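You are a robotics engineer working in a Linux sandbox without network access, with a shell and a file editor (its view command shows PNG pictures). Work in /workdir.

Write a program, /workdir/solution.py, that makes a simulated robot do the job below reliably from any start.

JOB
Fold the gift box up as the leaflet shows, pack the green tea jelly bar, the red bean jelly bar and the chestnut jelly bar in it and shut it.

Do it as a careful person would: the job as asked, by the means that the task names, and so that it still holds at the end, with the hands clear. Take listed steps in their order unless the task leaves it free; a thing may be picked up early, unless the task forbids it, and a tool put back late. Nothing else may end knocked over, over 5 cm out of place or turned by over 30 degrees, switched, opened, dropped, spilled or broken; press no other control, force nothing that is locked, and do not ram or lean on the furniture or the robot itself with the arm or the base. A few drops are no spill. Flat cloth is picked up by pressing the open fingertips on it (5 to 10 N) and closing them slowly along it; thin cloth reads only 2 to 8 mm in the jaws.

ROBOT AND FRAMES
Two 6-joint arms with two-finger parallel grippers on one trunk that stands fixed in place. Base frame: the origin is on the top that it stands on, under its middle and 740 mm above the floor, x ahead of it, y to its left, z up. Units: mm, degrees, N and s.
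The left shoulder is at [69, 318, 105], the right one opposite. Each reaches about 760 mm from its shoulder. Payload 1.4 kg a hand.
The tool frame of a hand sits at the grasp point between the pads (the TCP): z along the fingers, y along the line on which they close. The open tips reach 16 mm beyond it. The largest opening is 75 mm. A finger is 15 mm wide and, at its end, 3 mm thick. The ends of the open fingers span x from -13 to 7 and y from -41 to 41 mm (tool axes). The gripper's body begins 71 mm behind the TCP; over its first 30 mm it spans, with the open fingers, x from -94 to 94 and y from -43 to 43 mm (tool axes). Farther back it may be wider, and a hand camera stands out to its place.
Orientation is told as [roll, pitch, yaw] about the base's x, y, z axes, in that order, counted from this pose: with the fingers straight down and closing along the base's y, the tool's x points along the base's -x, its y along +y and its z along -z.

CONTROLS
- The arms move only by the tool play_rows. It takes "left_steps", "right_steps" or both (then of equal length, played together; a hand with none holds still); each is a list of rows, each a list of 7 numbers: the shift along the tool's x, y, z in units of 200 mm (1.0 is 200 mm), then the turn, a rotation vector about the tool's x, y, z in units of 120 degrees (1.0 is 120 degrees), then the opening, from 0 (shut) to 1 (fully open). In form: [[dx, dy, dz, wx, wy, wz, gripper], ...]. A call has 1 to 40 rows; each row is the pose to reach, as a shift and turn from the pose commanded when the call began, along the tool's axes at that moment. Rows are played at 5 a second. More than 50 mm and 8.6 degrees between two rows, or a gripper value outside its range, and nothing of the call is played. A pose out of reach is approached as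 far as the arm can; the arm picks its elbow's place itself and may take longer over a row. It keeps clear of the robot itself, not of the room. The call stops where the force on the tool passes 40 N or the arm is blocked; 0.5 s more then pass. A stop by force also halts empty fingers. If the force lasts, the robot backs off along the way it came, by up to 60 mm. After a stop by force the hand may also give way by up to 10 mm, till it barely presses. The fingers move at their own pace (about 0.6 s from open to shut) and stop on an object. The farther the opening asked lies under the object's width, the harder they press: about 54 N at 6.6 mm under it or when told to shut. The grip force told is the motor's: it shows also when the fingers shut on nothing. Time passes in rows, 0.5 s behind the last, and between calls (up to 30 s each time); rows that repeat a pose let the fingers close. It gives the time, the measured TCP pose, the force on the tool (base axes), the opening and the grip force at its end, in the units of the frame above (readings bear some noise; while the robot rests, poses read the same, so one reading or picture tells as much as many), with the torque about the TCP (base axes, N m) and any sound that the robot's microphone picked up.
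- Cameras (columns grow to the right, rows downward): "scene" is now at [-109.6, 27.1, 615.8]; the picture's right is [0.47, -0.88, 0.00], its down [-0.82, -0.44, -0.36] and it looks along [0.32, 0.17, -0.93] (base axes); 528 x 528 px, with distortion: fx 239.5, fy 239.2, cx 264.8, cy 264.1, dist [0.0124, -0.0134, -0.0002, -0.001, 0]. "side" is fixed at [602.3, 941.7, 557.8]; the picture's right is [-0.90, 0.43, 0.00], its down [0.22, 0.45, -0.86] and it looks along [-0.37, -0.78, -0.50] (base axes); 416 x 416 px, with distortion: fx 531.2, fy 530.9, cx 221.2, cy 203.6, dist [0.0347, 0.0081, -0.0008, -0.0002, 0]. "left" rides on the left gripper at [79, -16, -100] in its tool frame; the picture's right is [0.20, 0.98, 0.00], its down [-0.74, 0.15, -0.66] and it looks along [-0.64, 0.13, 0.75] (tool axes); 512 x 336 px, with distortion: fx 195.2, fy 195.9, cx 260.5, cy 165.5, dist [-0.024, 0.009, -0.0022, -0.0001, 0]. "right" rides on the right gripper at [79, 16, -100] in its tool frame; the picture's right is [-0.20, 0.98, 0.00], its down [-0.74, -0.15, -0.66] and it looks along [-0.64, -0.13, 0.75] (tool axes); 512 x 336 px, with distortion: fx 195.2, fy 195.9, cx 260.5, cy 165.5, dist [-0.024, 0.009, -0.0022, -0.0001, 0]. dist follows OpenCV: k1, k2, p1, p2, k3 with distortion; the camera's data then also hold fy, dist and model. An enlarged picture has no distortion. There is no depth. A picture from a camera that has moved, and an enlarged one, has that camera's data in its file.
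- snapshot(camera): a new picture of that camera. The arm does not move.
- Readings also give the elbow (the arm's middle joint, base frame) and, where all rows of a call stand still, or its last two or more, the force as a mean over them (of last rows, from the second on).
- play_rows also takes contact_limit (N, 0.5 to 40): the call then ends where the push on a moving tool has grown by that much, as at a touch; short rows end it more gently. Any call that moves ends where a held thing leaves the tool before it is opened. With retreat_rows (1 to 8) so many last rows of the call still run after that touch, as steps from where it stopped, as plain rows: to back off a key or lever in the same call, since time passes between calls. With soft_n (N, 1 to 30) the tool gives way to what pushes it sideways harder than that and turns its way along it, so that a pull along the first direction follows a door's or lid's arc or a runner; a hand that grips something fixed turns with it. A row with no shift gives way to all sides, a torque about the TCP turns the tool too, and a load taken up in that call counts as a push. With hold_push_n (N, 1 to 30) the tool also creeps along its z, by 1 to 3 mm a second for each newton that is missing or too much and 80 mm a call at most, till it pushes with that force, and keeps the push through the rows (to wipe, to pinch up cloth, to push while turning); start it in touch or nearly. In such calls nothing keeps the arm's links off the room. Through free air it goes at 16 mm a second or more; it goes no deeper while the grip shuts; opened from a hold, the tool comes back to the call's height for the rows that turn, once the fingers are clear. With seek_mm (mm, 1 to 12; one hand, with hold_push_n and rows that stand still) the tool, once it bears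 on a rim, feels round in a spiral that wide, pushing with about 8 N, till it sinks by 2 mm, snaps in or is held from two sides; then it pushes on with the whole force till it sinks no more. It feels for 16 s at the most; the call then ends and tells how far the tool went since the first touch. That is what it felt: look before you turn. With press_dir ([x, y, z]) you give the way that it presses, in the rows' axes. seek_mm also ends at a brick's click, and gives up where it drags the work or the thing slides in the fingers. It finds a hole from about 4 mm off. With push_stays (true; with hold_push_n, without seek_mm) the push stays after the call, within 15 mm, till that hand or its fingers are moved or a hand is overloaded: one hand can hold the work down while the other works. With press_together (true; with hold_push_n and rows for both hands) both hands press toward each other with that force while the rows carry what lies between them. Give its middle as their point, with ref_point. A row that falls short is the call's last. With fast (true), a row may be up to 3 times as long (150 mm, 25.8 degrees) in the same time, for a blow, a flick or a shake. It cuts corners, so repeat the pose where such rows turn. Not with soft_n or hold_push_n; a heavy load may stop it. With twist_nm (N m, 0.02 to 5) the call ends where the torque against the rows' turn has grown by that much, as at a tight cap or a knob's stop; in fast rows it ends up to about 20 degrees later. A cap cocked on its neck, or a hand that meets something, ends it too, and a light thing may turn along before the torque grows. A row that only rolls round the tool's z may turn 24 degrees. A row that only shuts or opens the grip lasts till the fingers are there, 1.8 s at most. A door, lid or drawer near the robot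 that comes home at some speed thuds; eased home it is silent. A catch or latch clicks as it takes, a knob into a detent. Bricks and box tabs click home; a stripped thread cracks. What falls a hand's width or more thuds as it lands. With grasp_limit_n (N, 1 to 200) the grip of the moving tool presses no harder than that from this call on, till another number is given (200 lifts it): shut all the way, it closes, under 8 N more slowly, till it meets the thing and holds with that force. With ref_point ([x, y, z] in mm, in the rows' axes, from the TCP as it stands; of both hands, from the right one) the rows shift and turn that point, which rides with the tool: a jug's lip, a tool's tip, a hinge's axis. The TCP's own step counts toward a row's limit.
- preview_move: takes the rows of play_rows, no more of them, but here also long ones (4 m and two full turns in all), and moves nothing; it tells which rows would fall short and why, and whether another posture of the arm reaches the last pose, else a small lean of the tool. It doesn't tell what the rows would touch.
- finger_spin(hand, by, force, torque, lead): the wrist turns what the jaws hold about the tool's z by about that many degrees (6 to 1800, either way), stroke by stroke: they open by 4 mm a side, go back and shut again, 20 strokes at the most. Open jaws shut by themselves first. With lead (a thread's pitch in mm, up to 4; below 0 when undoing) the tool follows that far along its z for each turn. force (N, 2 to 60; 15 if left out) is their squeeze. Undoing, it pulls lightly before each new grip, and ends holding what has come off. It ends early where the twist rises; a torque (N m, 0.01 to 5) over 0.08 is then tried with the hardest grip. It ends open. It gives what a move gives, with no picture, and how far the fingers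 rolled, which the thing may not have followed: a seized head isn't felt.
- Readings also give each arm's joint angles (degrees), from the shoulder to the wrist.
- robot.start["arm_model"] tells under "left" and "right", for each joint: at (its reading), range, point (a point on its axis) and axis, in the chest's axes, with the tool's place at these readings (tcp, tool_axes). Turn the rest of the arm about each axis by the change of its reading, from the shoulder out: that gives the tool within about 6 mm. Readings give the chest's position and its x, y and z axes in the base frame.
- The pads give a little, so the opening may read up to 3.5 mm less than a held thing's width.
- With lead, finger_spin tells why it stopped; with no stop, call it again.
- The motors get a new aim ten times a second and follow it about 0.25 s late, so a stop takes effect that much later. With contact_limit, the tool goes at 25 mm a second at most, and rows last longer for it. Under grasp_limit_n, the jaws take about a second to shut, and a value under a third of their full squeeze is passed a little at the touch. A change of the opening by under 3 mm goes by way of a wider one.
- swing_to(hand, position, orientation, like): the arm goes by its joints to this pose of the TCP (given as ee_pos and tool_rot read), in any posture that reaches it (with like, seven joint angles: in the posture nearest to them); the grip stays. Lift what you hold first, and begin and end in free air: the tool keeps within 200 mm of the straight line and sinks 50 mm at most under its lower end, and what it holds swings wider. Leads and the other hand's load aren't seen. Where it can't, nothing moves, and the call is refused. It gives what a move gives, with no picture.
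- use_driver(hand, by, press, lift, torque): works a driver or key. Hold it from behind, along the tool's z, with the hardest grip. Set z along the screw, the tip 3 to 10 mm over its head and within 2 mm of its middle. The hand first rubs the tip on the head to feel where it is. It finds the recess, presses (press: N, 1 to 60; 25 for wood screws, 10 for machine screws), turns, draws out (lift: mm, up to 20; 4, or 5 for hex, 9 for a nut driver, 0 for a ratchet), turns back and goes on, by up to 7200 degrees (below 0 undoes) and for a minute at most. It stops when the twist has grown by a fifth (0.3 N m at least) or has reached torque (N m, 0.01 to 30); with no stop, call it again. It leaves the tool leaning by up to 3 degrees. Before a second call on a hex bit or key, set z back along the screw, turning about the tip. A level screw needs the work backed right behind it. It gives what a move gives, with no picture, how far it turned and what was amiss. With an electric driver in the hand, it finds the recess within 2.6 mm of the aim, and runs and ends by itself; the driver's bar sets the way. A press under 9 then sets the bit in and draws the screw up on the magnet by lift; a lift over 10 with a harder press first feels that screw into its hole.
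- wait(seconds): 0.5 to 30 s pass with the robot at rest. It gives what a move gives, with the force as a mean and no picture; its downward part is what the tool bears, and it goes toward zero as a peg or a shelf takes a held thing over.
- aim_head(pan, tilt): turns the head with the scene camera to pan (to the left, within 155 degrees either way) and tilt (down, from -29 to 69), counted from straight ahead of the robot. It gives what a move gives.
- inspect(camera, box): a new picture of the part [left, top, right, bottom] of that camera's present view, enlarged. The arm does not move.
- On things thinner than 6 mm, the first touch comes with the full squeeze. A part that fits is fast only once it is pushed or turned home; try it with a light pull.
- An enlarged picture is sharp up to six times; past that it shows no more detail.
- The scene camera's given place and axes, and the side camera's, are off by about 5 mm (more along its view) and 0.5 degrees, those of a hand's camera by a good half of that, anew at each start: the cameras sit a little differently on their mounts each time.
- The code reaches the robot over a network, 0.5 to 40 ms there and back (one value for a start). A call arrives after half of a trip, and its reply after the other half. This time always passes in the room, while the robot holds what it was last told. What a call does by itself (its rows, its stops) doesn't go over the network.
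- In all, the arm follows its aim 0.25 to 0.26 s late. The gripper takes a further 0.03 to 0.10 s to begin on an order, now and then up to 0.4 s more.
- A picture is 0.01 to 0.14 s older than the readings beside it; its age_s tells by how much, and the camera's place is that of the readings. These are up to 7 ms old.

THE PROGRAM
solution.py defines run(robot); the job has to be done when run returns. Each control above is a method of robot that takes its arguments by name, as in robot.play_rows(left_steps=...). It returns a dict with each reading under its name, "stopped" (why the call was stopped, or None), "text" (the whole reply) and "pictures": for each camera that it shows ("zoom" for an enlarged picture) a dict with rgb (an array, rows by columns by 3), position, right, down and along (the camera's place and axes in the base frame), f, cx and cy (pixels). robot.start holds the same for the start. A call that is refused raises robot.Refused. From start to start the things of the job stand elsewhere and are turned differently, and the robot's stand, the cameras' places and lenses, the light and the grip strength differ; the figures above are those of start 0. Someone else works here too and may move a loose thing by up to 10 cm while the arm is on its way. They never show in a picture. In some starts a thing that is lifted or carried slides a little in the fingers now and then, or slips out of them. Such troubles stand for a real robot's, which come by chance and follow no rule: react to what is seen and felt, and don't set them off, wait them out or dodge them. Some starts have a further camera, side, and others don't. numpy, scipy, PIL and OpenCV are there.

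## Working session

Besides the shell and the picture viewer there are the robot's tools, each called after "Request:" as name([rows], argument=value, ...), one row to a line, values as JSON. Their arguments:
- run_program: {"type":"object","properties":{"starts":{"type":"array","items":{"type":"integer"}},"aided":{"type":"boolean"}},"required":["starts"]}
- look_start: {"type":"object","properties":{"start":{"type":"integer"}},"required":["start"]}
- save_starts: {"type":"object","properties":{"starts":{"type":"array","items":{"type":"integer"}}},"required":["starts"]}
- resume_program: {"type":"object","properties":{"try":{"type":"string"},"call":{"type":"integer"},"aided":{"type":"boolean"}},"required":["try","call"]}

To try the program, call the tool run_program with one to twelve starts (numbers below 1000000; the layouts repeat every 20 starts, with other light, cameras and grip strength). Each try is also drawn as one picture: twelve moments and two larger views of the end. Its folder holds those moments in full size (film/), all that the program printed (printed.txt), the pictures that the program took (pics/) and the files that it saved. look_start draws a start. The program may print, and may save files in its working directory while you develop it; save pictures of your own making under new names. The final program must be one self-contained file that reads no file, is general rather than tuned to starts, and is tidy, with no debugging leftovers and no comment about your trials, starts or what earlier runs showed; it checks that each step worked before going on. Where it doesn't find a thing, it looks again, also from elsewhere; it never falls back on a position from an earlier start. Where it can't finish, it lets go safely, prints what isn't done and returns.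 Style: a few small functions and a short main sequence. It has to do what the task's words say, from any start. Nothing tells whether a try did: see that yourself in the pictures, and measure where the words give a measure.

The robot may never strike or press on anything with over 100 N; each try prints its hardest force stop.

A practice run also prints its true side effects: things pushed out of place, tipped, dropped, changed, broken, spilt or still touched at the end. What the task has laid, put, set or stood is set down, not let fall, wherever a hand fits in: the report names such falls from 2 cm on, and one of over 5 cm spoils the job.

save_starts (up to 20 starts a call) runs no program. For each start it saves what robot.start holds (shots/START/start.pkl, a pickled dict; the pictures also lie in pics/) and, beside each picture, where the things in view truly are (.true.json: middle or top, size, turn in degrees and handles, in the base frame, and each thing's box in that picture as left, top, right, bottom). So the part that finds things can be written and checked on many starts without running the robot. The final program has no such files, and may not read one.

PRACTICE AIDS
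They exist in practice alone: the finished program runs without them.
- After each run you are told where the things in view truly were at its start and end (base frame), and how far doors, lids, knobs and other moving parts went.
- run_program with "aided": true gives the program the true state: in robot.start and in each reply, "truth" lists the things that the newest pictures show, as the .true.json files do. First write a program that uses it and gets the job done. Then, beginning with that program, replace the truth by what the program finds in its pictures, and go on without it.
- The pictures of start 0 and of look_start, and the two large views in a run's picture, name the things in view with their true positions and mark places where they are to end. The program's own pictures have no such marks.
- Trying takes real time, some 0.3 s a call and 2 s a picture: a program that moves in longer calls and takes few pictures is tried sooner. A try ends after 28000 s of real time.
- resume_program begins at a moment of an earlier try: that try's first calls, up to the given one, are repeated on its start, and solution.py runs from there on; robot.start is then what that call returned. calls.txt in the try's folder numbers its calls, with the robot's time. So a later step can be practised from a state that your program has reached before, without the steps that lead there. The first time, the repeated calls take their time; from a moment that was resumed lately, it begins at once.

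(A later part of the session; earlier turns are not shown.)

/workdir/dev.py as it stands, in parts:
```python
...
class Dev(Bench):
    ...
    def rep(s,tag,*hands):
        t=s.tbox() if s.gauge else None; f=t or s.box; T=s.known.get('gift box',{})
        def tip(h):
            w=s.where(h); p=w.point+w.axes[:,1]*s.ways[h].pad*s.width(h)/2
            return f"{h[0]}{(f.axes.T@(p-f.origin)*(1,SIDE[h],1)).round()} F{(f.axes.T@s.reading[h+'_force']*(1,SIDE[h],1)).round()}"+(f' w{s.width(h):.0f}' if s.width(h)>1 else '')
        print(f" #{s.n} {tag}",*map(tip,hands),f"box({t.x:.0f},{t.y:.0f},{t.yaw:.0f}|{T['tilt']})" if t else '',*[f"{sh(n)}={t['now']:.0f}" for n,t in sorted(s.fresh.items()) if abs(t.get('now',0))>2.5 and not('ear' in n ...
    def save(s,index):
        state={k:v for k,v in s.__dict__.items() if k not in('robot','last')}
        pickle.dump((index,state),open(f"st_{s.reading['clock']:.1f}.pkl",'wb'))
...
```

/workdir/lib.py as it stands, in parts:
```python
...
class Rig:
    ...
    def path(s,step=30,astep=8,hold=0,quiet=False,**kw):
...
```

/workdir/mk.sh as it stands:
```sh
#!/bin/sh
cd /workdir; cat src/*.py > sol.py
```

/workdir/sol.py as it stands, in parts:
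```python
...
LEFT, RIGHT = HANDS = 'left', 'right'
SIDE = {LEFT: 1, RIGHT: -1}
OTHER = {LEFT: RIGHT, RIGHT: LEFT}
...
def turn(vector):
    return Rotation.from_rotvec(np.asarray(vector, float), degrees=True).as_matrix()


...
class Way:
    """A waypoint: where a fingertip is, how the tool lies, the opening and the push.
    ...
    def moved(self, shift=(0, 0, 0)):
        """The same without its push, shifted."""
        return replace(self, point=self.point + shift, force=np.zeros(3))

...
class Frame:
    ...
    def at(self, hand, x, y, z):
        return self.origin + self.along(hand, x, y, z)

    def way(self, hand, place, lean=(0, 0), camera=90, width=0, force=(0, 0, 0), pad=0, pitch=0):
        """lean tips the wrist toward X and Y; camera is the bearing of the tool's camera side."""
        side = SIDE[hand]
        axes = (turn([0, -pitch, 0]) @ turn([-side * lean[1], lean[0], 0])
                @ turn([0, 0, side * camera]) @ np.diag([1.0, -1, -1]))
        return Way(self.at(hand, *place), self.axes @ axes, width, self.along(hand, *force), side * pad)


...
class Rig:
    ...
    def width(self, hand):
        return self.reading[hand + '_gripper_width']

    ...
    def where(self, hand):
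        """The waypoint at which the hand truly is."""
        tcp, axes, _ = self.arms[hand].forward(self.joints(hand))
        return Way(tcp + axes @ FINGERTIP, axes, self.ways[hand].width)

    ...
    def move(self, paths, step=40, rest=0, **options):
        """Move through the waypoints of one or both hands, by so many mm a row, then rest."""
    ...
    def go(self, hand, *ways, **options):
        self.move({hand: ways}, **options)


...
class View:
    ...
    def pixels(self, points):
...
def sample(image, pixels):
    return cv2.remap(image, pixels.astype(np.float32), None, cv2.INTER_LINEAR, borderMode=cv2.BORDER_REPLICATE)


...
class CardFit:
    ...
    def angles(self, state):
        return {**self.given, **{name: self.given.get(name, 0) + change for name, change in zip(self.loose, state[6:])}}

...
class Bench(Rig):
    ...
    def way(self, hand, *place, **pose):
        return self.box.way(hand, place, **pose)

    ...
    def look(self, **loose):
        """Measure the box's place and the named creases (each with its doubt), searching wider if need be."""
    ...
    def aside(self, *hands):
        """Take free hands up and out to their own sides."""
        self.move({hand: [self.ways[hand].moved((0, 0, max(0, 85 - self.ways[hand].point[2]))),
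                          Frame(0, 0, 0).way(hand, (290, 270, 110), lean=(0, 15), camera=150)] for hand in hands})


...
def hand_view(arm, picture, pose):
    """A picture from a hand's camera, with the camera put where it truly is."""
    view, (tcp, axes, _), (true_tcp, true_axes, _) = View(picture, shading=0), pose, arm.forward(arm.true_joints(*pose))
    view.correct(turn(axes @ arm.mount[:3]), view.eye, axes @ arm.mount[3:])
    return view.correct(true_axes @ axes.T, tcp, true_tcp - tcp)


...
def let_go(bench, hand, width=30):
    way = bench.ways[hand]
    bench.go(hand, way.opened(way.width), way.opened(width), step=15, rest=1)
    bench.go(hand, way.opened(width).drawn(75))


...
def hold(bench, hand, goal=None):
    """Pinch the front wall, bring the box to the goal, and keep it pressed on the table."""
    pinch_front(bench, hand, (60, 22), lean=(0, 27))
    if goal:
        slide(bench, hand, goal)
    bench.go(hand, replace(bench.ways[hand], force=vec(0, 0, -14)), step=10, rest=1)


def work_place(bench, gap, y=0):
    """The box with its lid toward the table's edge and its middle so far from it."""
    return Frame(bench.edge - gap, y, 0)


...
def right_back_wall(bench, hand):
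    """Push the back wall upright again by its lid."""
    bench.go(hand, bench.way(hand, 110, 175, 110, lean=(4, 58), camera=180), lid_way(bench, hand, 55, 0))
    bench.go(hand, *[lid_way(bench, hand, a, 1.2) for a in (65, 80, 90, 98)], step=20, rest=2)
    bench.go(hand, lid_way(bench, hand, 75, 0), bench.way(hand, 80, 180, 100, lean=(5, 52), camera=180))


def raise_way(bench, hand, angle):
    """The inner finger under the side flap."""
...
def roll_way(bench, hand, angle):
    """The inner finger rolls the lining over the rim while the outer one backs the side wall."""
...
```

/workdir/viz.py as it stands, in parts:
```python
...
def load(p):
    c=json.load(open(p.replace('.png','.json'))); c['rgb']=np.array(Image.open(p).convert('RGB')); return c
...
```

View /workdir/tmp/a.png

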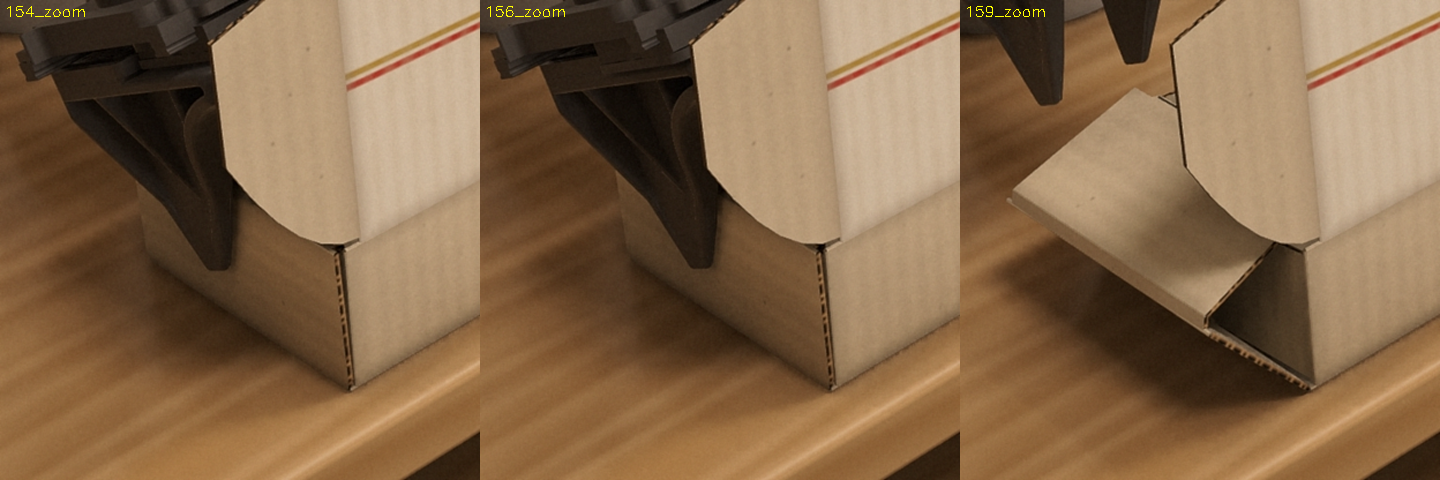

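```bash
cd /workdir; for r in 045 046 047 048; do echo "--- $r"; cut -c1-260 runs/${r}_start0/printed.txt | tail -28; done; grep -n "def rollway" -A14 steps.py; grep -n "def side" -A40 steps.py | head -90
```

```text
--- 045
#113 rest: l tip[ 81. 179. 103.] F[ 1.  0. -0.] box(267,-42,1|-180,0) Lfrontear=90 front=89 Lbackear=89 back=90 Rbackear=87
#114 tilt: l tip[  1. 230.   8.] F[1. 0. 0.] r tip[-58.  63.  30.] F[-1. -1.  1.] box(267,-42,15|-180,8) Lfrontear=90 front=89 Louter=8 Lbackear=89 back=90
#118 down: l tip[ -0. 184.  25.] F[ 0.  0. -1.] r tip[-60.  60.  23.] F[-1.  1. 15.] box(267,-42,3|-180,2) Rinner=8 Lfrontear=90 Rwalltop=8 front=91 Router=14 Lbackear=89 Rbackear=87 Rfrontear=88
#119 raise: l tip[ -0. 137.  80.] F[1. 1. 0.] box(267,-42,3|-180,2) Rinner=7 Lfrontear=90 Rwalltop=8 front=91 Router=58 Rbackear=87 Rfrontear=88 Lbackear=89
#120 raise: l tip[-10.  81.  87.] F[-0.  2. -1.] box(267,-42,1|-180,0) Rinner=12 Lfrontear=90 Rwalltop=14 front=89 Router=90 Rfrontear=90 Rbackear=90 Lbackear=89
#121 roll90: l tip[-14.  65.  49.] F[-0.  0.  2.] w42 box(267,-42,1|-180,0) Rwalltop=92 Rinner=13 Rfrontear=89 Router=83 Lfrontear=90 Rbackear=89 front=89 Lbackear=89
#123 roll150: l tip[-10.  82.  24.] F[ 0. -0.  3.] w15 box(267,-42,1|-180,0) Rwalltop=102 Rfrontear=90 Rinner=60 Router=90 Lfrontear=90 Rbackear=90 front=89 Lbackear=89
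#124 pinch: l tip[-10.  82.  23.] F[0. 4. 3.] box(267,-42,1|-180,0) Rwalltop=100 Rfrontear=90 Rinner=62 Router=90 Lfrontear=90 Rbackear=90 front=89 Lbackear=89
t joints allow a turn about the tool's z of: [10.0, -60.0]
chest position: [-0.0, -0.1, 104.9]
chest axes: [[1.0, 0.0, 0.0001], [0.0, 1.0, -0.0001], [-0.0001, 0.0001, 1.0]]
head pan, tilt: [0.1, 68.8]
#126 press: l tip[-12.  82.  22.] F[-0.  2. 17.] box(267,-42,1|-180,0) Rwalltop=100 Rfrontear=90 Rinner=62 Router=90 Lfrontear=90 Rbackear=90 front=89 Lbackear=89
#128 free: box(267,-42,1|-180,0) Rwalltop=100 Rfrontear=90 Rinner=63 Router=90 Rbackear=90 Lfrontear=90 front=91 back=88 Lbackear=89
#130 tilt: r tip[  0. 228.   8.] F[-1. -2. -0.] l tip[-6. 82. 24.] F[-0. -0.  3.] box(269,-54,15|-180,9) Rinner=104 Rfrontear=90 Rwalltop=74 Router=90 Rbackear=90 front=91 back=88
#133 down: r tip[ -2. 183.  26.] F[0. 1. 0.] l tip[-9. 80. 22.] F[-0.  0. 16.] box(270,-55,6|-180,3) Linner=9 Rinner=105 Rfrontear=90 Rwalltop=75 Router=90 Lwalltop=10 Rbackear=90 Louter=18 Lbackear=88 Lfrontear=89 front=91
#134 raise: r tip[ -0. 137.  80.] F[ 1. -0. -0.] box(269,-55,6|-180,3) Linner=4 Rinner=105 Rfrontear=90 Rwalltop=75 Router=90 Lwalltop=5 Rbackear=90 Louter=69 Lfrontear=89 Lbackear=88
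#135 raise: r tip[-8. 82. 89.] F[0. 2. 1.] box(269,-55,6|-180,3) Rinner=105 Rfrontear=90 Rwalltop=75 Router=90 Linner=12 Lwalltop=34 Rbackear=90 Louter=90 Lfrontear=90 Lbackear=90
#136 roll90: r tip[-8. 56. 61.] F[-0.  0.  5.] w42 box(271,-53,1|-179,0) Rinner=106 Rfrontear=90 Rwalltop=74 Router=90 Lwalltop=102 Linner=32 Rbackear=90 Lfrontear=90 Louter=89 Lbackear=90 front=91
#138 roll150: r tip[-6. 66. 26.] F[-1. -0.  1.] w21 box(271,-53,3|-179,1) Rinner=105 Rfrontear=90 Rwalltop=75 Router=90 Linner=56 Lfrontear=90 Lwalltop=101 Louter=89 Rbackear=90 Lbackear=90 front=91
#139 pinch: r tip[-6. 85. 19.] F[-0.  1.  0.] box(271,-53,3|-179,1) Linner=54 Rinner=105 Rfrontear=90 Rwalltop=76 Router=90 Lfrontear=90 Louter=89 Lwalltop=100 Rbackear=90 Lbackear=89 front=91
9]
right joints allow a turn about the tool's z of: [70.0, -20.0]
chest position: [-0.0, -0.1, 104.9]
chest axes: [[1.0, 0.0, 0.0001], [0.0, 1.0, 0.0], [-0.0001, 0.0, 1.0]]
head pan, tilt: [0.1, 68.8]
#141 press: r tip[-21.  89.   6.] F[ 0. -2.  3.] box(270,-54,2|-180,0) Lfrontear=90 Rinner=106 Rfrontear=90 Rwalltop=75 Router=90 Linner=61 Louter=89 Lwalltop=101 Rbackear=90 Lbackear=90 front=91
#147 end: box(271,-54,1|-179,0) Lwalltop=58 Linner=32 Louter=50 Lbackear=89 Lfrontear=89 back=88 Rwalltop=80
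--- 046
#122 roll70: l tip[-13.  60.  65.] F[-0.  0.  1.] w53 box(267,-42,1|-180,0) Rinner=13 Router=90 Rwalltop=63 front=89
#123 roll90: l tip[-14.  62.  47.] F[ 1. -0.  1.] w53 box(267,-42,1|-180,0) Rinner=11 Router=86 Rwalltop=94 front=89
#124 roll120: l tip[-12.  55.  33.] F[-0.  0.  1.] w44 box(267,-42,1|-180,0) Rinner=18 Router=89 Rwalltop=101 front=89
#125 roll135: l tip[-10.  64.  25.] F[ 1. -1.  1.] w34 g2 box(267,-42,1|-180,0) Rinner=35 Router=89 Rwalltop=101 front=89
#126 roll150: l tip[-9. 72. 19.] F[-1.  2. -0.] w26 g1 box(267,-42,1|-180,0) Rinner=48 Router=89 Rwalltop=101 front=89
#127 roll165: l tip[-9. 80. 17.] F[0. 1. 2.] w17 g4 box(267,-42,1|-180,0) Rinner=63 Router=89 Rwalltop=100 front=89
#128 pinch: l tip[-9. 94. 17.] F[ 1. -1.  4.] w6 g43 box(268,-42,1|-180,0) Rinner=104 Router=90 Rwalltop=77 front=89
#129 wait: l tip[-9. 94. 17.] F[-0. -0.  5.] w6 g43 box(268,-42,1|-180,0) Rinner=103 Router=90 Rwalltop=77 front=89
[]
#130 wait: l tip[-9. 94. 17.] F[-0. -1.  4.] w6 g43 box(268,-42,1|-180,0) Rinner=103 Router=90 Rwalltop=77 front=89
[]
dict_keys(['stopped', 'text', 'clock', 'left_ee_pos', 'left_tool_rot', 'left_force', 'left_moment', 'left_gripper_width', 'left_grip_force', 'left_joint angles', 'left_elbow', 'right_ee_pos', 'right_tool_rot', 'right_force', 'right_moment', 'right_gripper_widt
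--- 047
#134 tilt: r tip[  1. 229.   8.] F[0. 1. 1.] g42 l tip[-9. 96. 17.] F[ 0. -1.  6.] w6 g42 box(267,-41,17|-180,10) Rinner=102 Router=90 Rwalltop=79 back=88 front=89
#138 down: r tip[ -1. 183.  25.] F[-0.  1. -1.] g42 l tip[-9. 93. 17.] F[1. 2. 4.] w6 g41 box(267,-43,6|-180,3) Linner=7 Louter=13 Lwalltop=8 Rinner=101 Router=90 Rwalltop=79 front=89
#139 raise: r tip[ -0. 137.  81.] F[0. 2. 1.] g42 box(267,-43,6|-181,3) Linner=6 Louter=59 Lwalltop=7 Rinner=101 Router=90 Rwalltop=79
#140 raise: r tip[-7. 82. 89.] F[1. 3. 1.] g42 box(266,-43,6|-181,3) Linner=13 Louter=90 Lwalltop=20 Rinner=101 Router=90 Rwalltop=79
!! [] stopped in row 21 (right hand): the held thing left the tool; the commanded pose is now the measured one
#141 STOP: l tip[-8. 95. 17.] F[-0.  1. -0.] w6 g41 r tip[-9. 94. 14.] F[ 0. -0.  1.] w17 box(267,-41,3|-180,1) Linner=103 Louter=90 Lwalltop=74 Rinner=102 Router=90 Rwalltop=79 front=89
Traceback (most recent call last):
  File "solution.py", line 5, in run
    letgo(g,R); park(g,R); g.tbox(); side(g,R); letgo(g,R); park(g,R); letgo(g,L); g.tbox(); g.rep('free')
                                     ~~~~^^^^^
  File "/workdir/steps.py", line 145, in side
    g.go(**{h:[rollway(g,h,f) for f in (35,50,70,90,105,120,135,150,165)]},step=12,hold=1); g.rep('roll',h)
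    ~~~~^^^^^^^^^^^^^^^^^^^^^^^^^^^^^^^^^^^^^^^^^^^^^^^^^^^^^^^^^^^^^^^^^^^^^^^^^^^^^^^^^^
  File "/workdir/mv.py", line 74, in go
    if s.strict: s.rep('STOP',L,R); raise SystemError('stop')
                                    ^^^^^^^^^^^^^^^^^^^^^^^^^
SystemError: stop
--- 048
#143 pinch: r tip[-9. 96. 11.] F[-0. -2. -0.] w6 g54 box(267,-41,2|-180,0) Linner=103 Louter=90 Lwalltop=77 Rinner=103 Router=90 Rwalltop=78 front=89
#148 free: box(267,-40,1|-180,0) Louter=90 Lwalltop=81 Rinner=99 Router=90 Rwalltop=80 front=89
#150 press5: l tip[-14.  95.  51.] F[-1.  0. -1.] g37 box(267,-40,1|-180,0) Lwalltop=81 Rinner=99 Router=90 Rwalltop=80 back=88 front=89
!! ['heard: click, click'] None
#151 press12: l tip[-13.  94.  49.] F[ 0. -1.  9.] g37 box(267,-40,1|-180,0) Lwalltop=81 Rinner=90 Router=90 Rwalltop=89 back=88 front=89
#152 press25: l tip[-14.  94.  48.] F[-1. -0. 20.] g37 box(267,-40,1|-180,0) Lwalltop=81 Rinner=90 Router=90 Rwalltop=89 back=88 front=89
clock: 297.6
left_ee_pos: [252.2, 54.6, 70.8]
left_tool_rot: [6.1, 0.3, -88.7]
left_force: [-0.8, -0.5, 19.8]
left_mean force: [0.09, -0.14, 20.0]
left_moment: [-0.05, 0.05, 0.0]
left_gripper_width: 0.0
left_grip_force: 36.6
left_joint angles: [58.9, 15.1, 0.0, 100.1, 62.0, 95.4, -30.0]
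left_elbow: 
#155 end: box(267,-40,1|-180,0) Linner=98 Louter=90 Lwalltop=81 Router=90 Rwalltop=89
107:def rollway(g,h,f):
108-    c,s=cs(f); I=lambda *v: np.interp(f,[20,45,90,120,150,180],v); r=I(35,36,38,40,41,41)
109-    return g.box.way(h,-10,93-r*s+I(5,4,1,-1,-2,-3),52+r*c+I(1,2,3,1,0,0),(-24,I(35,32,22,12,5,2)),180,I(30,52,54,44,28,7),(0,I(-2.8,-2.2,0,0,0,0),I(-1,-2.2,-3,-1.5,0,0)),-1)
110-def side(g,h):
111-    sidelift(g,h)
112-    g.go(**{h:[raiseway(g,h,a) for a in (1,8,15,30,45,60)]},step=15); g.rep('raise',h); look(g,'side',130)
113-    g.go(**{h:[raiseway(g,h,a) for a in (75,88,100)]},step=15,hold=1); g.rep('raise',h); look(g,'scene',150)
114-    g.go(**{h:[rollway(g,h,f) for f in (35,50,70,90)]},step=12,hold=1); g.rep('roll90',h); look(g,'side',130); look(g,'scene',150)
115-    g.go(**{h:[rollway(g,h,f) for f in (105,120,135,150)]},step=10,hold=1); g.rep('roll150',h); look(g,'side',130)
116-    g.go(**{h:[rollway(g,h,f) for f in (165,180)]+[rollway(g,h,180).but(w=0)]},step=8,hold=3); g.rep('pinch',h); look(g,'side',130)
117-    w=g.box.way(h,-10,93,17,(-24,0),180,30); g.go(**{h:[w]},step=10); g.go(**{h:[w.but(g.box.R@A(-25,0,70))]}); g.rep('rest',h); look(g,'side',130); look(g,'scene',150)
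118-
119-def restore(g,h):
120-    B=g.box; W=lambda X,z,F=0: B.way(h,X,72,z,(-8,22),150,0,(F,0,0))
121-    g.go(**{h:[W(-85,85),W(-85,40)]}); g.go(**{h:[W(-70,40),W(-57,40,1.5)]},step=10,hold=2); g.rep('front',h)
94:def sidelift(g,h):
95-    B=g.box; W=lambda Y,z,F=(0,0,0),ly=8: B.way(h,0,Y+3,z,(0,ly),180,0,(0,*F[1:]))
96-    g.go(**{h:[W(210,70),W(210,4)]}); g.go(**{h:[W(210,-5,(0,0,-4))]},step=5,hold=1); g.rep('table',h)
97-    z=g.tip(h)[2]; g.go(**{h:[W(202,z,(0,-2,-3)),W(198,z,(0,-4.5,-2))]},step=8,hold=1); g.rep('edge',h)
98-    _,Y0,z0=g.tip(h)-A(0,3+106.5,0)
99-    def edge(a,N=4.5): c,s=cs(a); return W(Y0+106*c,z0+106*s,(0,-N*c-1.2*s,-N*s+1.2*c),8-a*.3)
100-    g.go(**{h:[edge(a) for a in (4,10,17,24)]},step=8); g.rep('lift',h)
101-    g.go(**{h:[edge(a) for a in (30,35)]},step=8,hold=2); g.rep('lift',h)
102-    g.go(**{h:[edge(26,1.5),W(Y0+122,z0+35),W(Y0+122,z0+5,ly=30),W(Y0+118,z0+5,ly=54)]},step=15); g.rep('set',h)
103-    return Y0,z0
104-def raiseway(g,h,a):
105-    c,s=cs(a); I=lambda *v: np.interp(a,[1,15,30,50,75,100],v); r=I(96,92,89,88,88,88); N=1.3
106-    return g.box.way(h,I(0,0,0,0,-5,-10),96+r*c,1+r*s,(I(0,0,0,-5,-20,-24),I(54,54,50,42,36,34)),180,0,(0,-N*max(s,.4),N*c),-1)
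107-def rollway(g,h,f):
108-    c,s=cs(f); I=lambda *v: np.interp(f,[20,45,90,120,150,180],v); r=I(35,36,38,40,41,41)
109-    return g.box.way(h,-10,93-r*s+I(5,4,1,-1,-2,-3),52+r*c+I(1,2,3,1,0,0),(-24,I(35,32,22,12,5,2)),180,I(30,52,54,44,28,7),(0,I(-2.8,-2.2,0,0,0,0),I(-1,-2.2,-3,-1.5,0,0)),-1)
110:def side(g,h):
111-    sidelift(g,h)
112-    g.go(**{h:[raiseway(g,h,a) for a in (1,8,15,30,45,60)]},step=15); g.rep('raise',h); look(g,'side',130)
113-    g.go(**{h:[raiseway(g,h,a) for a in (75,88,100)]},step=15,hold=1); g.rep('raise',h); look(g,'scene',150)
114-    g.go(**{h:[rollway(g,h,f) for f in (35,50,70,90)]},step=12,hold=1); g.rep('roll90',h); look(g,'side',130); look(g,'scene',150)
115-    g.go(**{h:[rollway(g,h,f) for f in (105,120,135,150)]},step=10,hold=1); g.rep('roll150',h); look(g,'side',130)
116-    g.go(**{h:[rollway(g,h,f) for f in (165,180)]+[rollway(g,h,180).but(w=0)]},step=8,hold=3); g.rep('pinch',h); look(g,'side',130)
117-    w=g.box.way(h,-10,93,17,(-24,0),180,30); g.go(**{h:[w]},step=10); g.go(**{h:[w.but(g.box.R@A(-25,0,70))]}); g.rep('rest',h); look(g,'side',130); look(g,'scene',150)
118-
119-def restore(g,h):
120-    B=g.box; W=lambda X,z,F=0: B.way(h,X,72,z,(-8,22),150,0,(F,0,0))
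121-    g.go(**{h:[W(-85,85),W(-85,40)]}); g.go(**{h:[W(-70,40),W(-57,40,1.5)]},step=10,hold=2); g.rep('front',h)
122-    w=lidway(g,h,55,0); out=B.way(h,110,175,115,(8,55),180)
123-    g.go(**{h:[W(-80,42),W(-80,85),B.way(h,0,200,90,(0,40),170),out,w]}); g.rep('out',h)
124-    g.go(**{h:[lidway(g,h,a,.6) for a in (65,80,90,94)]},step=20,hold=1); g.rep('back',h)
125-    g.go(**{h:[lidway(g,h,75,0),B.way(h,80,180,105,(15,48),180)]}); g.rep('rest',h)
126-def tilted(g,h,w,phi):
127-    """w turned with the box about the bottom edge on h's own side"""
128-    B=g.box; Q=B.R@rv([-SG[h]*phi,0,0])@B.R.T; c=B.o+B.R@A(0,SG[h]*95.5,0)
129-    return Way(c+Q@(w.p-c),Q@w.R,w.w,w.F if phi==0 else (0,0,0),w.pad)
130-def grabfront(g,h):
131-    W=lambda z,w,F=0: g.box.way(h,-57,60+(z-22)*.15,z,(0,25),90,w,(0,0,-F))
132-    g.go(**{h:[W(85,40),W(22,40)]}); g.go(**{h:[W(22,0)]},hold=2); g.go(**{h:[W(22,0,14)]},step=10,hold=1); g.rep('grab',h)
133-def restore(g,h):
134-    B=g.box; w=lidway(g,h,55,0); out=B.way(h,110,175,115,(8,55),180)
135-    g.go(**{h:[out,w]}); g.rep('out',h)
136-    g.go(**{h:[lidway(g,h,a,1.2) for a in (65,80,90,98)]},step=20,hold=2); g.rep('back',h)
137-    g.go(**{h:[lidway(g,h,75,0),B.way(h,80,180,105,(15,48),180)]}); g.rep('rest',h)
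138:def side(g,h):
139-    o=OTHER[h]; B=g.box; w0=g.way[o]; U=lambda Y,z: B.way(h,0,Y,z,(0,54),180,0,pad=-1)
140-    g.go(**{h:[U(235,60),U(228,7)],o:[w0.but(F=(0,0,0)),tilted(g,o,w0,9)]},hold=1); g.rep('tilt',h,o); look(g,'side',200)
141-    g.go(**{h:[U(188,7)]},step=20)
142-    g.go(**{h:[U(186,12),raiseway(g,h,15)],o:[w0.but(F=(0,0,0)),w0]},step=10,hold=1); g.rep('down',h,o)
143-    g.go(**{h:[raiseway(g,h,a) for a in (30,45,60)]},step=15); g.rep('raise',h)
144-    g.go(**{h:[raiseway(g,h,a) for a in (75,88,100)]},step=15,hold=1); g.rep('raise',h)
145-    g.go(**{h:[rollway(g,h,f) for f in (35,50,70,90,105,120,135,150,165)]},step=12,hold=1); g.rep('roll',h)
146-    g.go(**{h:[rollway(g,h,180),g.box.way(h,-10,93,11,(-24,2),180,0)]},step=8,hold=3); g.rep('pinch',h)
147-def letgo(g,h):
148-    w=g.way[h]; w=Way(w.p,w.R,w.w,pad=0); g.go(**{h:[w,w.but(w=30)]},step=15,hold=1); g.go(**{h:[w.but(-w.R[:,2]*70,w=30)]})
149-def click(g,h):
150-    W=lambda z,F=0: g.box.way(h,-10,92,z,(-5,0),90,0,(0,0,-F))
151-    g.go(**{h:[W(85),W(60)]}); g.go(**{h:[W(52,2),W(50,16)]},step=8,hold=2); g.rep('click',h); g.go(**{h:[W(56),W(85)]},step=15)
152-def onlid(phi,s,d,t=0):
153-    """(X,z) of a point s along the lid and d in front of it, lid closed by phi"""
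154-    c,n=cs(phi); return 57-s*n-d*c,52.5+s*c-d*n
155-def wingway(g,h,a,s=38,d=29):
156-    c,n=cs(a); I=lambda *v: np.interp(a,[-20,20,55,85,120,150,180],v); t=I(8,7,6,5,4,2,1)
157-    X,z=onlid(I(0,10,7,2,-4,-2,0),s,d*n-t*c); N=I(0,2.5,3,3,3,2,0)
158-    return g.box.way(h,X,88+d*c+t*n,z,(I(8,5,0,-3,-3,-2,0),55),I(180,170,130,92,90,90,90),I(0,0,0,44,44,28,0),(-N*c,-N*n,0),-1)
159-def tuckway(g,h,phi,lam,w=0,d=26):
160-    X,z=onlid(phi,108.5,0); c,n=cs(lam)
161-    w_=g.box.way(h,X-d*n,40,z+d*c,w=w); w_.R=g.box.R@rv([0,-lam,0])@orient(0,35*SG[h],90*SG[h]); return w_
162-def forkway(g,h,phi,s,d,w):
163-    X,z=onlid(phi,s,d); w_=g.box.way(h,X,25+(s-78)*.4,z,(0,0),90,w,pad=-1); w_.R=g.box.R@rv([0,-phi,0])@orient(0,32*SG[h],90*SG[h]); return w_
164-def shutway(g,h,phi,N=1.6,s=85):
165-    I=lambda *v: np.interp(phi,[-25,0,30,60,90],v); X,z=onlid(phi,s,-5); c,n=cs(phi)
166-    return g.box.way(h,X,55,z,(I(16,14,8,0,-5),I(58,55,40,25,15)),180,0,(-N*c,0,-N*n))
167-def along(w,d,**k): return w.but(-w.R[:,2]*d,F=(0,0,0),**k)
168-def wing(g,h):
169-    B=g.box; w=wingway(g,h,-20); out=w.but(B.R@A(0,SG[h]*60,20))
170-    g.go(**{h:[out,w]})
171-    for As in ((0,20,40),(55,70,85),(100,120,135,150)):
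172-        g.go(**{h:[wingway(g,h,a) for a in As]},step=14); g.rep(f'wing{As[-1]}',h); look(g,'side',150)
173-    g.go(**{h:[wingway(g,h,a) for a in (165,180)]},step=10,hold=5); g.rep('pinch',h)
174-    w=wingway(g,h,85).but(F=(0,0,0))
175-    g.go(**{h:[wingway(g,h,a).but(F=(0,0,0)) for a in (150,120)]+[w,along(w,70)]},step=20); g.rep('rest',h)
176-def tuck(g,h):
177-    w=tuckway(g,h,0,15,56); g.go(**{h:[along(w,60).but(g.box.R@A(0,SG[h]*60,-20)),along(w,45),w]}); g.go(**{h:[w.but(w=0)]},hold=2); g.rep('grip',h); look(g,'side',170)
178-    g.go(**{h:[tuckway(g,h,*a) for a in ((-5,35),(-20,55),(-32,65),(-42,74))]},step=15,hold=5); g.rep('bent',h); look(g,'side',170)
```

```bash
cd /workdir; cat > exp1.py <<'E'
import dev, sol
from sol import *
def upto_pinch(bench,hand):
    holder = OTHER[hand]
    held, pivot = bench.ways[holder], bench.box.at(holder, 0, 95.5, 0)
    tip = turn(bench.box.axes[:, 0] * -SIDE[holder] * 9)
    def under(y, z): return bench.way(hand, 0, y, z, lean=(0, 54), camera=180, pad=-1)
    bench.move({hand: [under(235, 60), under(228, 7)], holder: [held.moved(), Way(pivot + tip @ (held.point - pivot), tip @ held.axes)]}, rest=1)
    bench.go(hand, under(188, 7), step=20)
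    bench.move({hand: [under(186, 12), raise_way(bench, hand, 15)], holder: [held.moved(), held]}, step=10, rest=1)
    bench.go(hand, *[raise_way(bench, hand, a) for a in (30, 45, 60, 75, 88, 100)], step=15, rest=1)
    bench.go(hand, *[roll_way(bench, hand, a) for a in (35, 50, 70, 90, 105, 120, 135, 150, 165)], step=12, rest=1)
    bench.go(hand, roll_way(bench, hand, 180), bench.way(hand, -10, 93, 17, lean=(-24, 1), camera=180), step=8, rest=3)
def s0(b):
    right_back_wall(b,RIGHT); upto_pinch(b,RIGHT); b.rep('pinch',RIGHT)
def s1(b):
    h=RIGHT; P=lambda z,F=0,w=0: b.way(h,-10,93,z,lean=(-24,1),camera=180,force=(0,0,-F),width=w)
    def R(t): b.rep(t+f" g{b.reading[h+'_grip_force']:.0f} w{b.width(h)}",h)
    b.go(h,P(17),rest=4,grasp_limit_n=3); R('lim3')
    b.go(h,P(28),rest=2,step=8); R('up')
    for N in (3,8,15,25):
        b.go(h,P(28),rest=3,grasp_limit_n=N); R(f'lim{N}')
        b.go(h,P(28,1.2*N),P(18,1.2*N),rest=2,step=8); R('down')
        b.go(h,b.where(h),rest=1,step=10)
        b.go(h,b.ways[h],rest=3,grasp_limit_n=3); R('lim3')
        if b.clicks: break
        b.go(h,P(28,-3),P(28),rest=2,step=8); R('up')
    b.go(h,P(20,w=9),rest=3); R('w9')
    b.go(h,P(20,w=13),rest=3); R('w13')
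    b.go(h,P(20,w=30),rest=3); R('w30')
STEPS=[0]*5+[s0,s1]
E
cat > solution.py <<'E'
import sys; sys.path.insert(0,'/workdir')
import dev, exp1
def run(robot): dev.run(robot,cheat=True,steps=exp1.STEPS,source='062*')
E
sed -i '/bench.peek/d' src/d_walls.py; ./mk.sh
cat > t25.py <<'E'
import pickle,sol,numpy as np,cv2,glob
from sol import *
from PIL import Image
arm,card,sights=pickle.load(open('runs/062_start10/cal1.pkl','rb'))
ims=[]
for pic,pose in sights:
    v=hand_view(arm,pic,pose)
    xs,ys=np.meshgrid(np.arange(-65,65,.25),np.arange(-110,-70,.25))
    P=np.dstack([xs,ys,0*xs+2])@card.axes.T+card.origin
    a=sample(v.rgb,v.pixels(P))
    xs,ys=np.meshgrid(np.arange(-65,65,.25),np.arange(-215,-190,.25))
    P=np.dstack([xs,ys,0*xs+2])@card.axes.T+card.origin
    ims.append(np.vstack([sample(v.rgb,v.pixels(P)),a]))
Image.fromarray(np.vstack([np.hstack(ims[i:i+2]) for i in (0,4,6)])).save('tmp/a.png')
E
python3 t25.py
```

```text
(no output)
```

View /workdir/tmp/a.png

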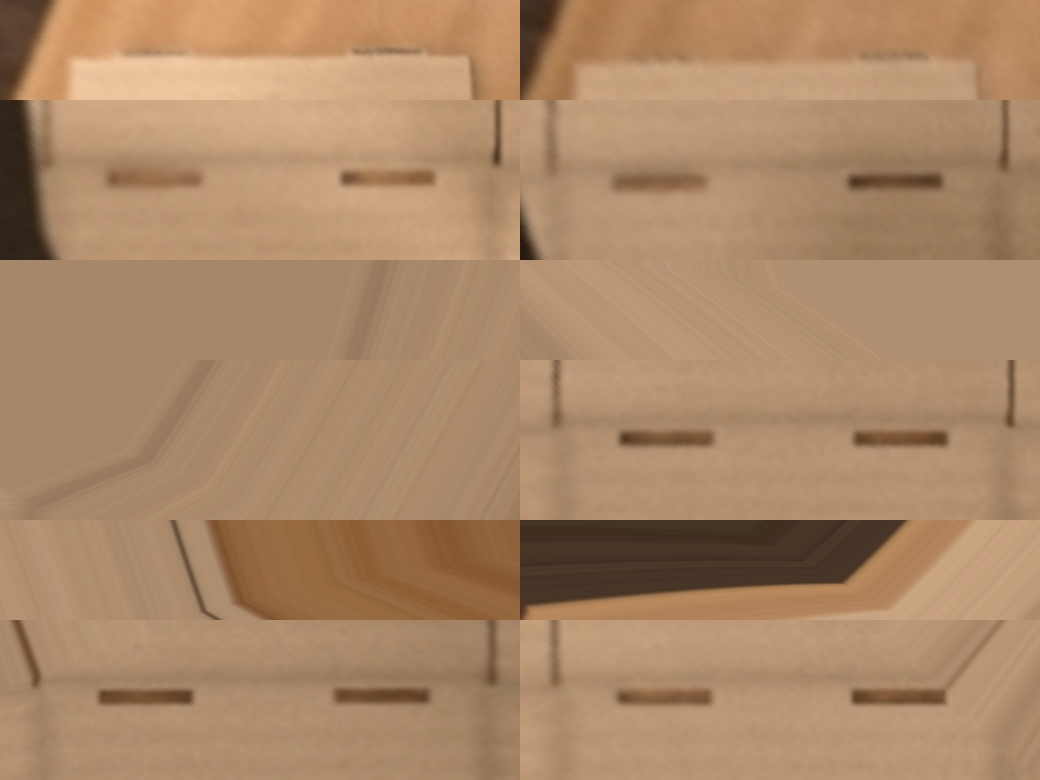

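Request:
resume_program(try="062_start10", call=116, aided=true)

```text
start 10: the program ran to its end; ended at 303 s after 23 calls; force stops 0; side effects: gift front is still touched; picture: runs/064_start10/film.png
truly, at the start (base frame, mm): gift box middle [208.0, 73.0, 1.0], turned 68.0 degrees; green tea jelly bar middle [220.0, 541.0, 13.0], turned -174.0 degrees; gift box inside top [205.0, 75.0, 2.0], turned 68.0 degrees; red bean jelly bar middle [224.0, 469.0, 13.0], turned 179.0 degrees; chestnut jelly bar middle [228.0, 397.0, 13.0], turned -175.0 degrees; sweets tray middle [224.0, 469.0, 6.0], turned -177.0 degrees; gift box left front ear middle [239.0, -66.0, 1.0], turned to -0.0 degrees (shut 90.0, open 0.0); gift box left inner wall middle [142.0, -92.0, 1.0], turned to 0.0 degrees (shut 90.0, open 0.0); gift box left wall top middle [152.0, -66.0, 1.0], turned to 0.0 degrees (shut 90.0, open 0.0); gift box left outer wall middle [163.0, -40.0, 1.0], turned to -0.0 degrees (shut 90.0, open 0.0); gift box front wall middle [284.0, 42.0, 1.0], turned to 0.0 degrees (shut 90.0, open 0.0); gift box right inner wall middle [275.0, 238.0, 1.0], turned to 0.0 degrees (shut 90.0, open 0.0); gift box right lid wing middle [95.0, 234.0, 1.0], turned to 0.0 degrees (shut 90.0, open 0.0); gift box right back ear middle [178.0, 213.0, 1.0], turned to 0.0 degrees (shut 90.0, open 0.0); gift box right wall top middle [265.0, 212.0, 1.0], turned to 0.0 degrees (shut 90.0, open 0.0); gift box left back ear middle [90.0, -6.0, 1.0], turned to 0.0 degrees (shut 90.0, open 0.0)
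truly, at the end (base frame, mm): gift box middle [266.0, 1.0, 1.0], turned -90.0 degrees; green tea jelly bar middle [220.0, 541.0, 13.0], turned -174.0 degrees; gift box inside top [270.0, 0.0, 2.0], turned -90.0 degrees; red bean jelly bar middle [224.0, 469.0, 13.0], turned 179.0 degrees; chestnut jelly bar middle [228.0, 397.0, 13.0], turned -175.0 degrees; gift box right inner wall middle [266.0, -91.0, 28.0], turned to 92.1 degrees (shut 90.0, open 0.0); gift box right outer wall middle [266.0, -96.0, 27.0], turned to 89.5 degrees (shut 90.0, open 0.0); gift box right front ear middle [234.0, -93.0, 25.0], turned to 89.5 degrees (shut 90.0, open 0.0); gift box right wall top middle [266.0, -93.0, 53.0], turned to 88.3 degrees (shut 90.0, open 0.0); gift box left front ear middle [235.0, 95.0, 25.0], turned to 88.4 degrees (shut 90.0, open 0.0); gift box right back ear middle [298.0, -93.0, 26.0], turned to 89.5 degrees (shut 90.0, open 0.0); gift box front wall middle [210.0, 1.0, 27.0], turned to 90.1 degrees (shut 90.0, open 0.0); gift box left outer wall middle [267.0, 122.0, 1.0], turned to 0.8 degrees (shut 90.0, open 0.0); gift box left back ear middle [299.0, 94.0, 26.0], turned to 90.4 degrees (shut 90.0, open 0.0); gift box left wall top middle [267.0, 151.0, 2.0], turned to 0.3 degrees (shut 90.0, open 0.0); gift box right lid wing middle [323.0, -107.0, 110.0], turned to 0.1 degrees (shut 90.0, open 0.0)
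truly, parts that move: gift box left front ear turns from 90 (shut) to 0 (open) degrees: -0 at the start, -0 to 88.5 on the way, 88.4 at the end; gift box left inner wall turns from 90 (shut) to 0 (open) degrees: 0 at the start, 0 to 0.5 on the way, 0.5 at the end; gift box left wall top turns from 90 (shut) to 0 (open) degrees: 0 at the start, -0.4 to 0.3 on the way, 0.3 at the end; gift box left outer wall turns from 90 (shut) to 0 (open) degrees: -0 at the start, -0 to 7.3 on the way, 0.8 at the end; gift box front wall turns from 90 (shut) to 0 (open) degrees: 0 at the start, 0 to 91.8 on the way, 90.1 at the end; gift box right inner wall turns from 90 (shut) to 0 (open) degrees: 0 at the start, 0 to 100.3 on the way, 92.1 at the end; gift box right lid wing turns from 90 (shut) to 0 (open) degrees: 0 at the start, 0 to 0.1 on the way, 0.1 at the end; gift box right back ear turns from 90 (shut) to 0 (open) degrees: 0 at the start, 0 to 90.1 on the way, 89.5 at the end
from /workdir/runs/062_start10/st_261.9.pkl 1
== 5 s0 (call 116, 262 s)
 #125 pinch r[-6. 94. 17.] F[-0. -1. -1.] w6 box(266,3,1|0) front=90 Rlin=100 Rrim=81 Rside=90
== 6 s1 (call 125, 283 s)
 #126 lim3 g6 w6.4 r[-6. 94. 17.] F[ 0.  1. -2.] w6 box(266,3,1|0) front=90 Rlin=100 Rrim=81 Rside=90
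 #127 up g4 w6.6 r[-6. 94. 20.] F[ 1. -0. -5.] w7 box(265,1,0|2) front=92 Rlin=100 Rrim=80 Rside=90
 #128 lim3 g4 w6.6 r[-6. 94. 20.] F[ 1. -0. -5.] w7 box(265,1,0|2) front=92 Rlin=100 Rrim=80 Rside=90
 #129 down g5 w6.6 r[-7. 92. 17.] F[-0. -0.  3.] w7 box(265,0,0|0) front=90 Rlin=95 Rrim=85 Rside=90
 #131 lim3 g5 w6.6 r[-7. 92. 17.] F[0. 1. 0.] w7 box(265,0,0|0) front=90 Rlin=95 Rrim=85 Rside=90
 #132 up g5 w6.6 r[-7. 93. 20.] F[ 1. -0. -4.] w7 box(265,0,0|2) front=92 Rlin=97 Rrim=84 Rside=90
 #133 lim8 g5 w6.6 r[-7. 93. 20.] F[ 1.  0. -5.] w7 box(265,0,0|2) front=92 Rlin=97 Rrim=84 Rside=90
  !#134 heard: click, click
 #134 down g5 w6.6 r[-7. 93. 15.] F[ 1. -1.  7.] w7 box(264,-1,-1|0) front=90 Rlin=92 Rrim=88 Rside=90
 #136 lim3 g5 w6.6 r[-7. 93. 16.] F[1. 0. 0.] w7 box(264,-1,0|0) front=90 Rlin=92 Rrim=88 Rside=90
 #137 w9 g0 w7.7 r[-6. 93. 18.] F[-0.  1.  1.] w8 box(264,-1,0|0) front=90 Rlin=92 Rrim=88 Rside=90
 #138 w13 g0 w12.8 r[-6. 92. 18.] F[ 0. -0.  0.] w13 box(264,-1,0|0) front=90 Rlin=92 Rrim=88 Rside=90
 #139 w30 g0 w29.7 r[-5. 93. 18.] F[0. 0. 0.] w30 box(264,0,0|0) front=90 Rlin=92 Rrim=88 Rside=90
== end (call 139, 303 s) clicks 2
```

```bash
cd /workdir
cat > exp1.py <<'E'
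import dev, sol
from sol import *
def upto_pinch(bench,hand):
    holder = OTHER[hand]
    held, pivot = bench.ways[holder], bench.box.at(holder, 0, 95.5, 0)
    tip = turn(bench.box.axes[:, 0] * -SIDE[holder] * 9)
    def under(y, z): return bench.way(hand, 0, y, z, lean=(0, 54), camera=180, pad=-1)
    bench.move({hand: [under(235, 60), under(228, 7)], holder: [held.moved(), Way(pivot + tip @ (held.point - pivot), tip @ held.axes)]}, rest=1)
    bench.go(hand, under(188, 7), step=20)
    bench.move({hand: [under(186, 12), raise_way(bench, hand, 15)], holder: [held.moved(), held]}, step=10, rest=1)
    bench.go(hand, *[raise_way(bench, hand, a) for a in (30, 45, 60, 75, 88, 100)], step=15, rest=1)
    bench.go(hand, *[roll_way(bench, hand, a) for a in (35, 50, 70, 90, 105, 120, 135, 150, 165)], step=12, rest=1)
    bench.go(hand, roll_way(bench, hand, 180), bench.way(hand, -10, 93, 11, lean=(-24, 2), camera=180), step=8, rest=3)
def lock(b,h):
    P=lambda z,F=0,w=0: b.way(h,-10,93,z,lean=(-24,1),camera=180,force=(0,0,-F),width=w)
    def R(t): b.rep(t+f" g{b.reading[h+'_grip_force']:.0f} w{b.width(h)}",h)
    R('pinch'); c=b.clicks
    b.go(h,P(17),rest=4,grasp_limit_n=4); R('lim4')
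    for F,z in ((5,16),(10,14),(14,10)):
        b.go(h,P(z,F),rest=2,step=8); R('down')
        if b.clicks>=c+2: break
    b.go(h,P(15,w=9),rest=3,grasp_limit_n=200); R('w9')
    let_go(b,h); b.rep('free',h)
def s0(b):
    right_back_wall(b,RIGHT); upto_pinch(b,RIGHT); lock(b,RIGHT)
    let_go(b, LEFT); b.aside(*HANDS); b.angles.update({'right side':90,'right rim':90,'right lining':90}); b.look(front=5, back=8, lid=5, right_side=8)
def s1(b):
    hold(b, RIGHT, work_place(b, 70)); upto_pinch(b,LEFT); lock(b,LEFT)
    let_go(b, RIGHT); b.aside(*HANDS); b.angles.update({'left side':90,'left rim':90,'left lining':90}); b.look(front=5, back=8, lid=5, left_side=8)
STEPS=[0]*5+[s0,s1]
E
```

```text
(no output)
```

Request:
resume_program(try="062_start10", call=116, aided=true)

```text
start 10: the program ran to its end; ended at 343 s after 42 calls; force stops 0; side effects: none; picture: runs/065_start10/film.png
truly, at the start (base frame, mm): gift box middle [208.0, 73.0, 1.0], turned 68.0 degrees; green tea jelly bar middle [220.0, 541.0, 13.0], turned -174.0 degrees; gift box inside top [205.0, 75.0, 2.0], turned 68.0 degrees; red bean jelly bar middle [224.0, 469.0, 13.0], turned 179.0 degrees; chestnut jelly bar middle [228.0, 397.0, 13.0], turned -175.0 degrees; sweets tray middle [224.0, 469.0, 6.0], turned -177.0 degrees; gift box left front ear middle [239.0, -66.0, 1.0], turned to -0.0 degrees (shut 90.0, open 0.0); gift box left inner wall middle [142.0, -92.0, 1.0], turned to 0.0 degrees (shut 90.0, open 0.0); gift box left wall top middle [152.0, -66.0, 1.0], turned to 0.0 degrees (shut 90.0, open 0.0); gift box left outer wall middle [163.0, -40.0, 1.0], turned to -0.0 degrees (shut 90.0, open 0.0); gift box front wall middle [284.0, 42.0, 1.0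], turned to 0.0 degrees (shut 90.0, open 0.0); gift box right inner wall middle [275.0, 238.0, 1.0], turned to 0.0 degrees (shut 90.0, open 0.0); gift box right lid wing middle [95.0, 234.0, 1.0], turned to 0.0 degrees (shut 90.0, open 0.0); gift box right back ear middle [178.0, 213.0, 1.0], turned to 0.0 degrees (shut 90.0, open 0.0); gift box right wall top middle [265.0, 212.0, 1.0], turned to 0.0 degrees (shut 90.0, open 0.0); gift box left back ear middle [90.0, -6.0, 1.0], turned to 0.0 degrees (shut 90.0, open 0.0)
truly, at the end (base frame, mm): gift box middle [272.0, 1.0, 1.0], turned -90.0 degrees; green tea jelly bar middle [220.0, 541.0, 13.0], turned -174.0 degrees; gift box inside top [276.0, 1.0, 2.0], turned -90.0 degrees; red bean jelly bar middle [224.0, 469.0, 13.0], turned 179.0 degrees; chestnut jelly bar middle [228.0, 397.0, 13.0], turned -175.0 degrees; gift box left lid wing middle [331.0, 107.0, 110.0], turned to 0.1 degrees (shut 90.0, open 0.0); gift box right lid wing middle [331.0, -106.0, 110.0], turned to 0.1 degrees (shut 90.0, open 0.0); gift box left wall top middle [273.0, 94.0, 53.0], turned to 89.0 degrees (shut 90.0, open 0.0); gift box right wall top middle [272.0, -93.0, 53.0], turned to 88.7 degrees (shut 90.0, open 0.0); gift box left outer wall middle [273.0, 97.0, 27.0], turned to 89.5 degrees (shut 90.0, open 0.0); gift box right outer wall middle [272.0, -95.0, 27.0], turned to 89.5 degrees (shut 90.0, open 0.0); gift box left back ear middle [305.0, 94.0, 26.0], turned to 89.5 degrees (shut 90.0, open 0.0); gift box left inner wall middle [272.0, 92.0, 28.0], turned to 91.5 degrees (shut 90.0, open 0.0); gift box right back ear middle [305.0, -93.0, 26.0], turned to 89.5 degrees (shut 90.0, open 0.0); gift box right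 inner wall middle [272.0, -90.0, 28.0], turned to 91.2 degrees (shut 90.0, open 0.0); gift box left front ear middle [241.0, 94.0, 26.0], turned to 89.5 degrees (shut 90.0, open 0.0)
truly, parts that move: gift box left front ear turns from 90 (shut) to 0 (open) degrees: -0 at the start, -0 to 90.1 on the way, 89.5 at the end; gift box left inner wall turns from 90 (shut) to 0 (open) degrees: 0 at the start, 0 to 103.9 on the way, 91.5 at the end; gift box left wall top turns from 90 (shut) to 0 (open) degrees: 0 at the start, -0.4 to 95.6 on the way, 89 at the end; gift box left outer wall turns from 90 (shut) to 0 (open) degrees: -0 at the start, -0 to 90.5 on the way, 89.5 at the end; gift box front wall turns from 90 (shut) to 0 (open) degrees: 0 at the start, 0 to 91.8 on the way, 89.4 at the end; gift box right inner wall turns from 90 (shut) to 0 (open) degrees: 0 at the start, 0 to 107.9 on the way, 91.2 at the end; gift box right lid wing turns from 90 (shut) to 0 (open) degrees: 0 at the start, 0 to 0.1 on the way, 0.1 at the end; gift box right back ear turns from 90 (shut) to 0 (open) degrees: 0 at the start, 0 to 90.1 on the way, 89.5 at the end
from /workdir/runs/062_start10/st_261.9.pkl 1
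== 5 s0 (call 116, 262 s)
 #125 pinch g51 w5.9 r[-9. 93. 17.] F[-1. -2.  4.] w6 box(267,2,1|0) front=90 Rlin=108 Rrim=72 Rside=90
 #126 lim4 g8 w6.4 r[-9. 93. 17.] F[-0.  1. -1.] w6 box(267,2,1|0) front=90 Rlin=107 Rrim=73 Rside=90
 #127 down g8 w6.4 r[-9. 92. 16.] F[1. 0. 4.] w6 box(267,2,1|0) front=90 Rlin=107 Rrim=74 Rside=90
 #128 down g5 w6.6 r[-10.  93.  15.] F[ 1. -1.  7.] w7 box(267,2,1|0) front=90 Rlin=97 Rrim=84 Rside=90
  !#129 heard: click, click
 #129 down g4 w6.6 r[-14.  93.   4.] F[ 2. -2.  8.] w7 box(267,2,1|0) front=90 Rlin=92 Rrim=89 Rside=90
 #130 w9 g0 w8.4 r[-9. 95. 11.] F[-0.  0. -1.] w8 box(267,2,1|0) front=90 Rlin=92 Rrim=89 Rside=90
 #132 free r[-40.  95.  80.] F[ 1.  1. -1.] w30 box(267,2,1|0) front=90 Rlin=91 Rrim=89 Rside=90
 #136 look (267,3,1) err(-1,1,-0) front=91 back=78 lid=-3 Rside=90/90
== 6 s1 (call 136, 300 s)
  !#145 stopped in row 19 (left hand): the held thing left the tool; the commanded pose is now the
 #147 pinch g14 w6.4 l[-7. 93. 14.] F[ 0. -0.  2.] w6 box(270,0,0|0) front=89 Llin=104 Lrim=76 Lside=90 Rlin=91 Rrim=89 Rside=90
 #148 lim4 g7 w6.4 l[-6. 94. 14.] F[-0.  1. -2.] w6 box(270,0,0|0) front=89 Llin=102 Lrim=78 Lside=90 Rlin=91 Rrim=89 Rside=90
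 #149 down g8 w6.4 l[-7. 95. 14.] F[ 0. -1.  3.] w6 box(270,0,0|0) front=89 Llin=102 Lrim=78 Lside=90 Rlin=91 Rrim=89 Rside=90
 #150 down g8 w6.4 l[-8. 94. 13.] F[ 2. -0.  7.] w6 box(270,0,0|0) front=89 Llin=100 Lrim=80 Lside=90 Rlin=91 Rrim=89 Rside=90
  !#151 heard: click, click
 #151 down g4 w6.4 l[-11.  95.   2.] F[ 2. -3.  8.] w6 box(270,0,0|0) front=89 Llin=92 Lrim=89 Lside=90 Rlin=91 Rrim=89 Rside=90
 #152 w9 g0 w8.4 l[-10.  94.  11.] F[ 0. -0.  0.] w8 box(270,0,0|0) front=89 Llin=92 Lrim=89 Lside=90 Rlin=91 Rrim=89 Rside=90
 #154 free l[-39.  93.  79.] F[-1. -0. -0.] w30 box(270,0,0|0) front=89 Llin=92 Lrim=89 Lside=90 Rlin=91 Rrim=89 Rside=90
 #158 look (270,0,-0) err(0,0,-0) front=90 back=79 lid=-3 Lside=90/90
== end (call 158, 343 s) clicks 4
```

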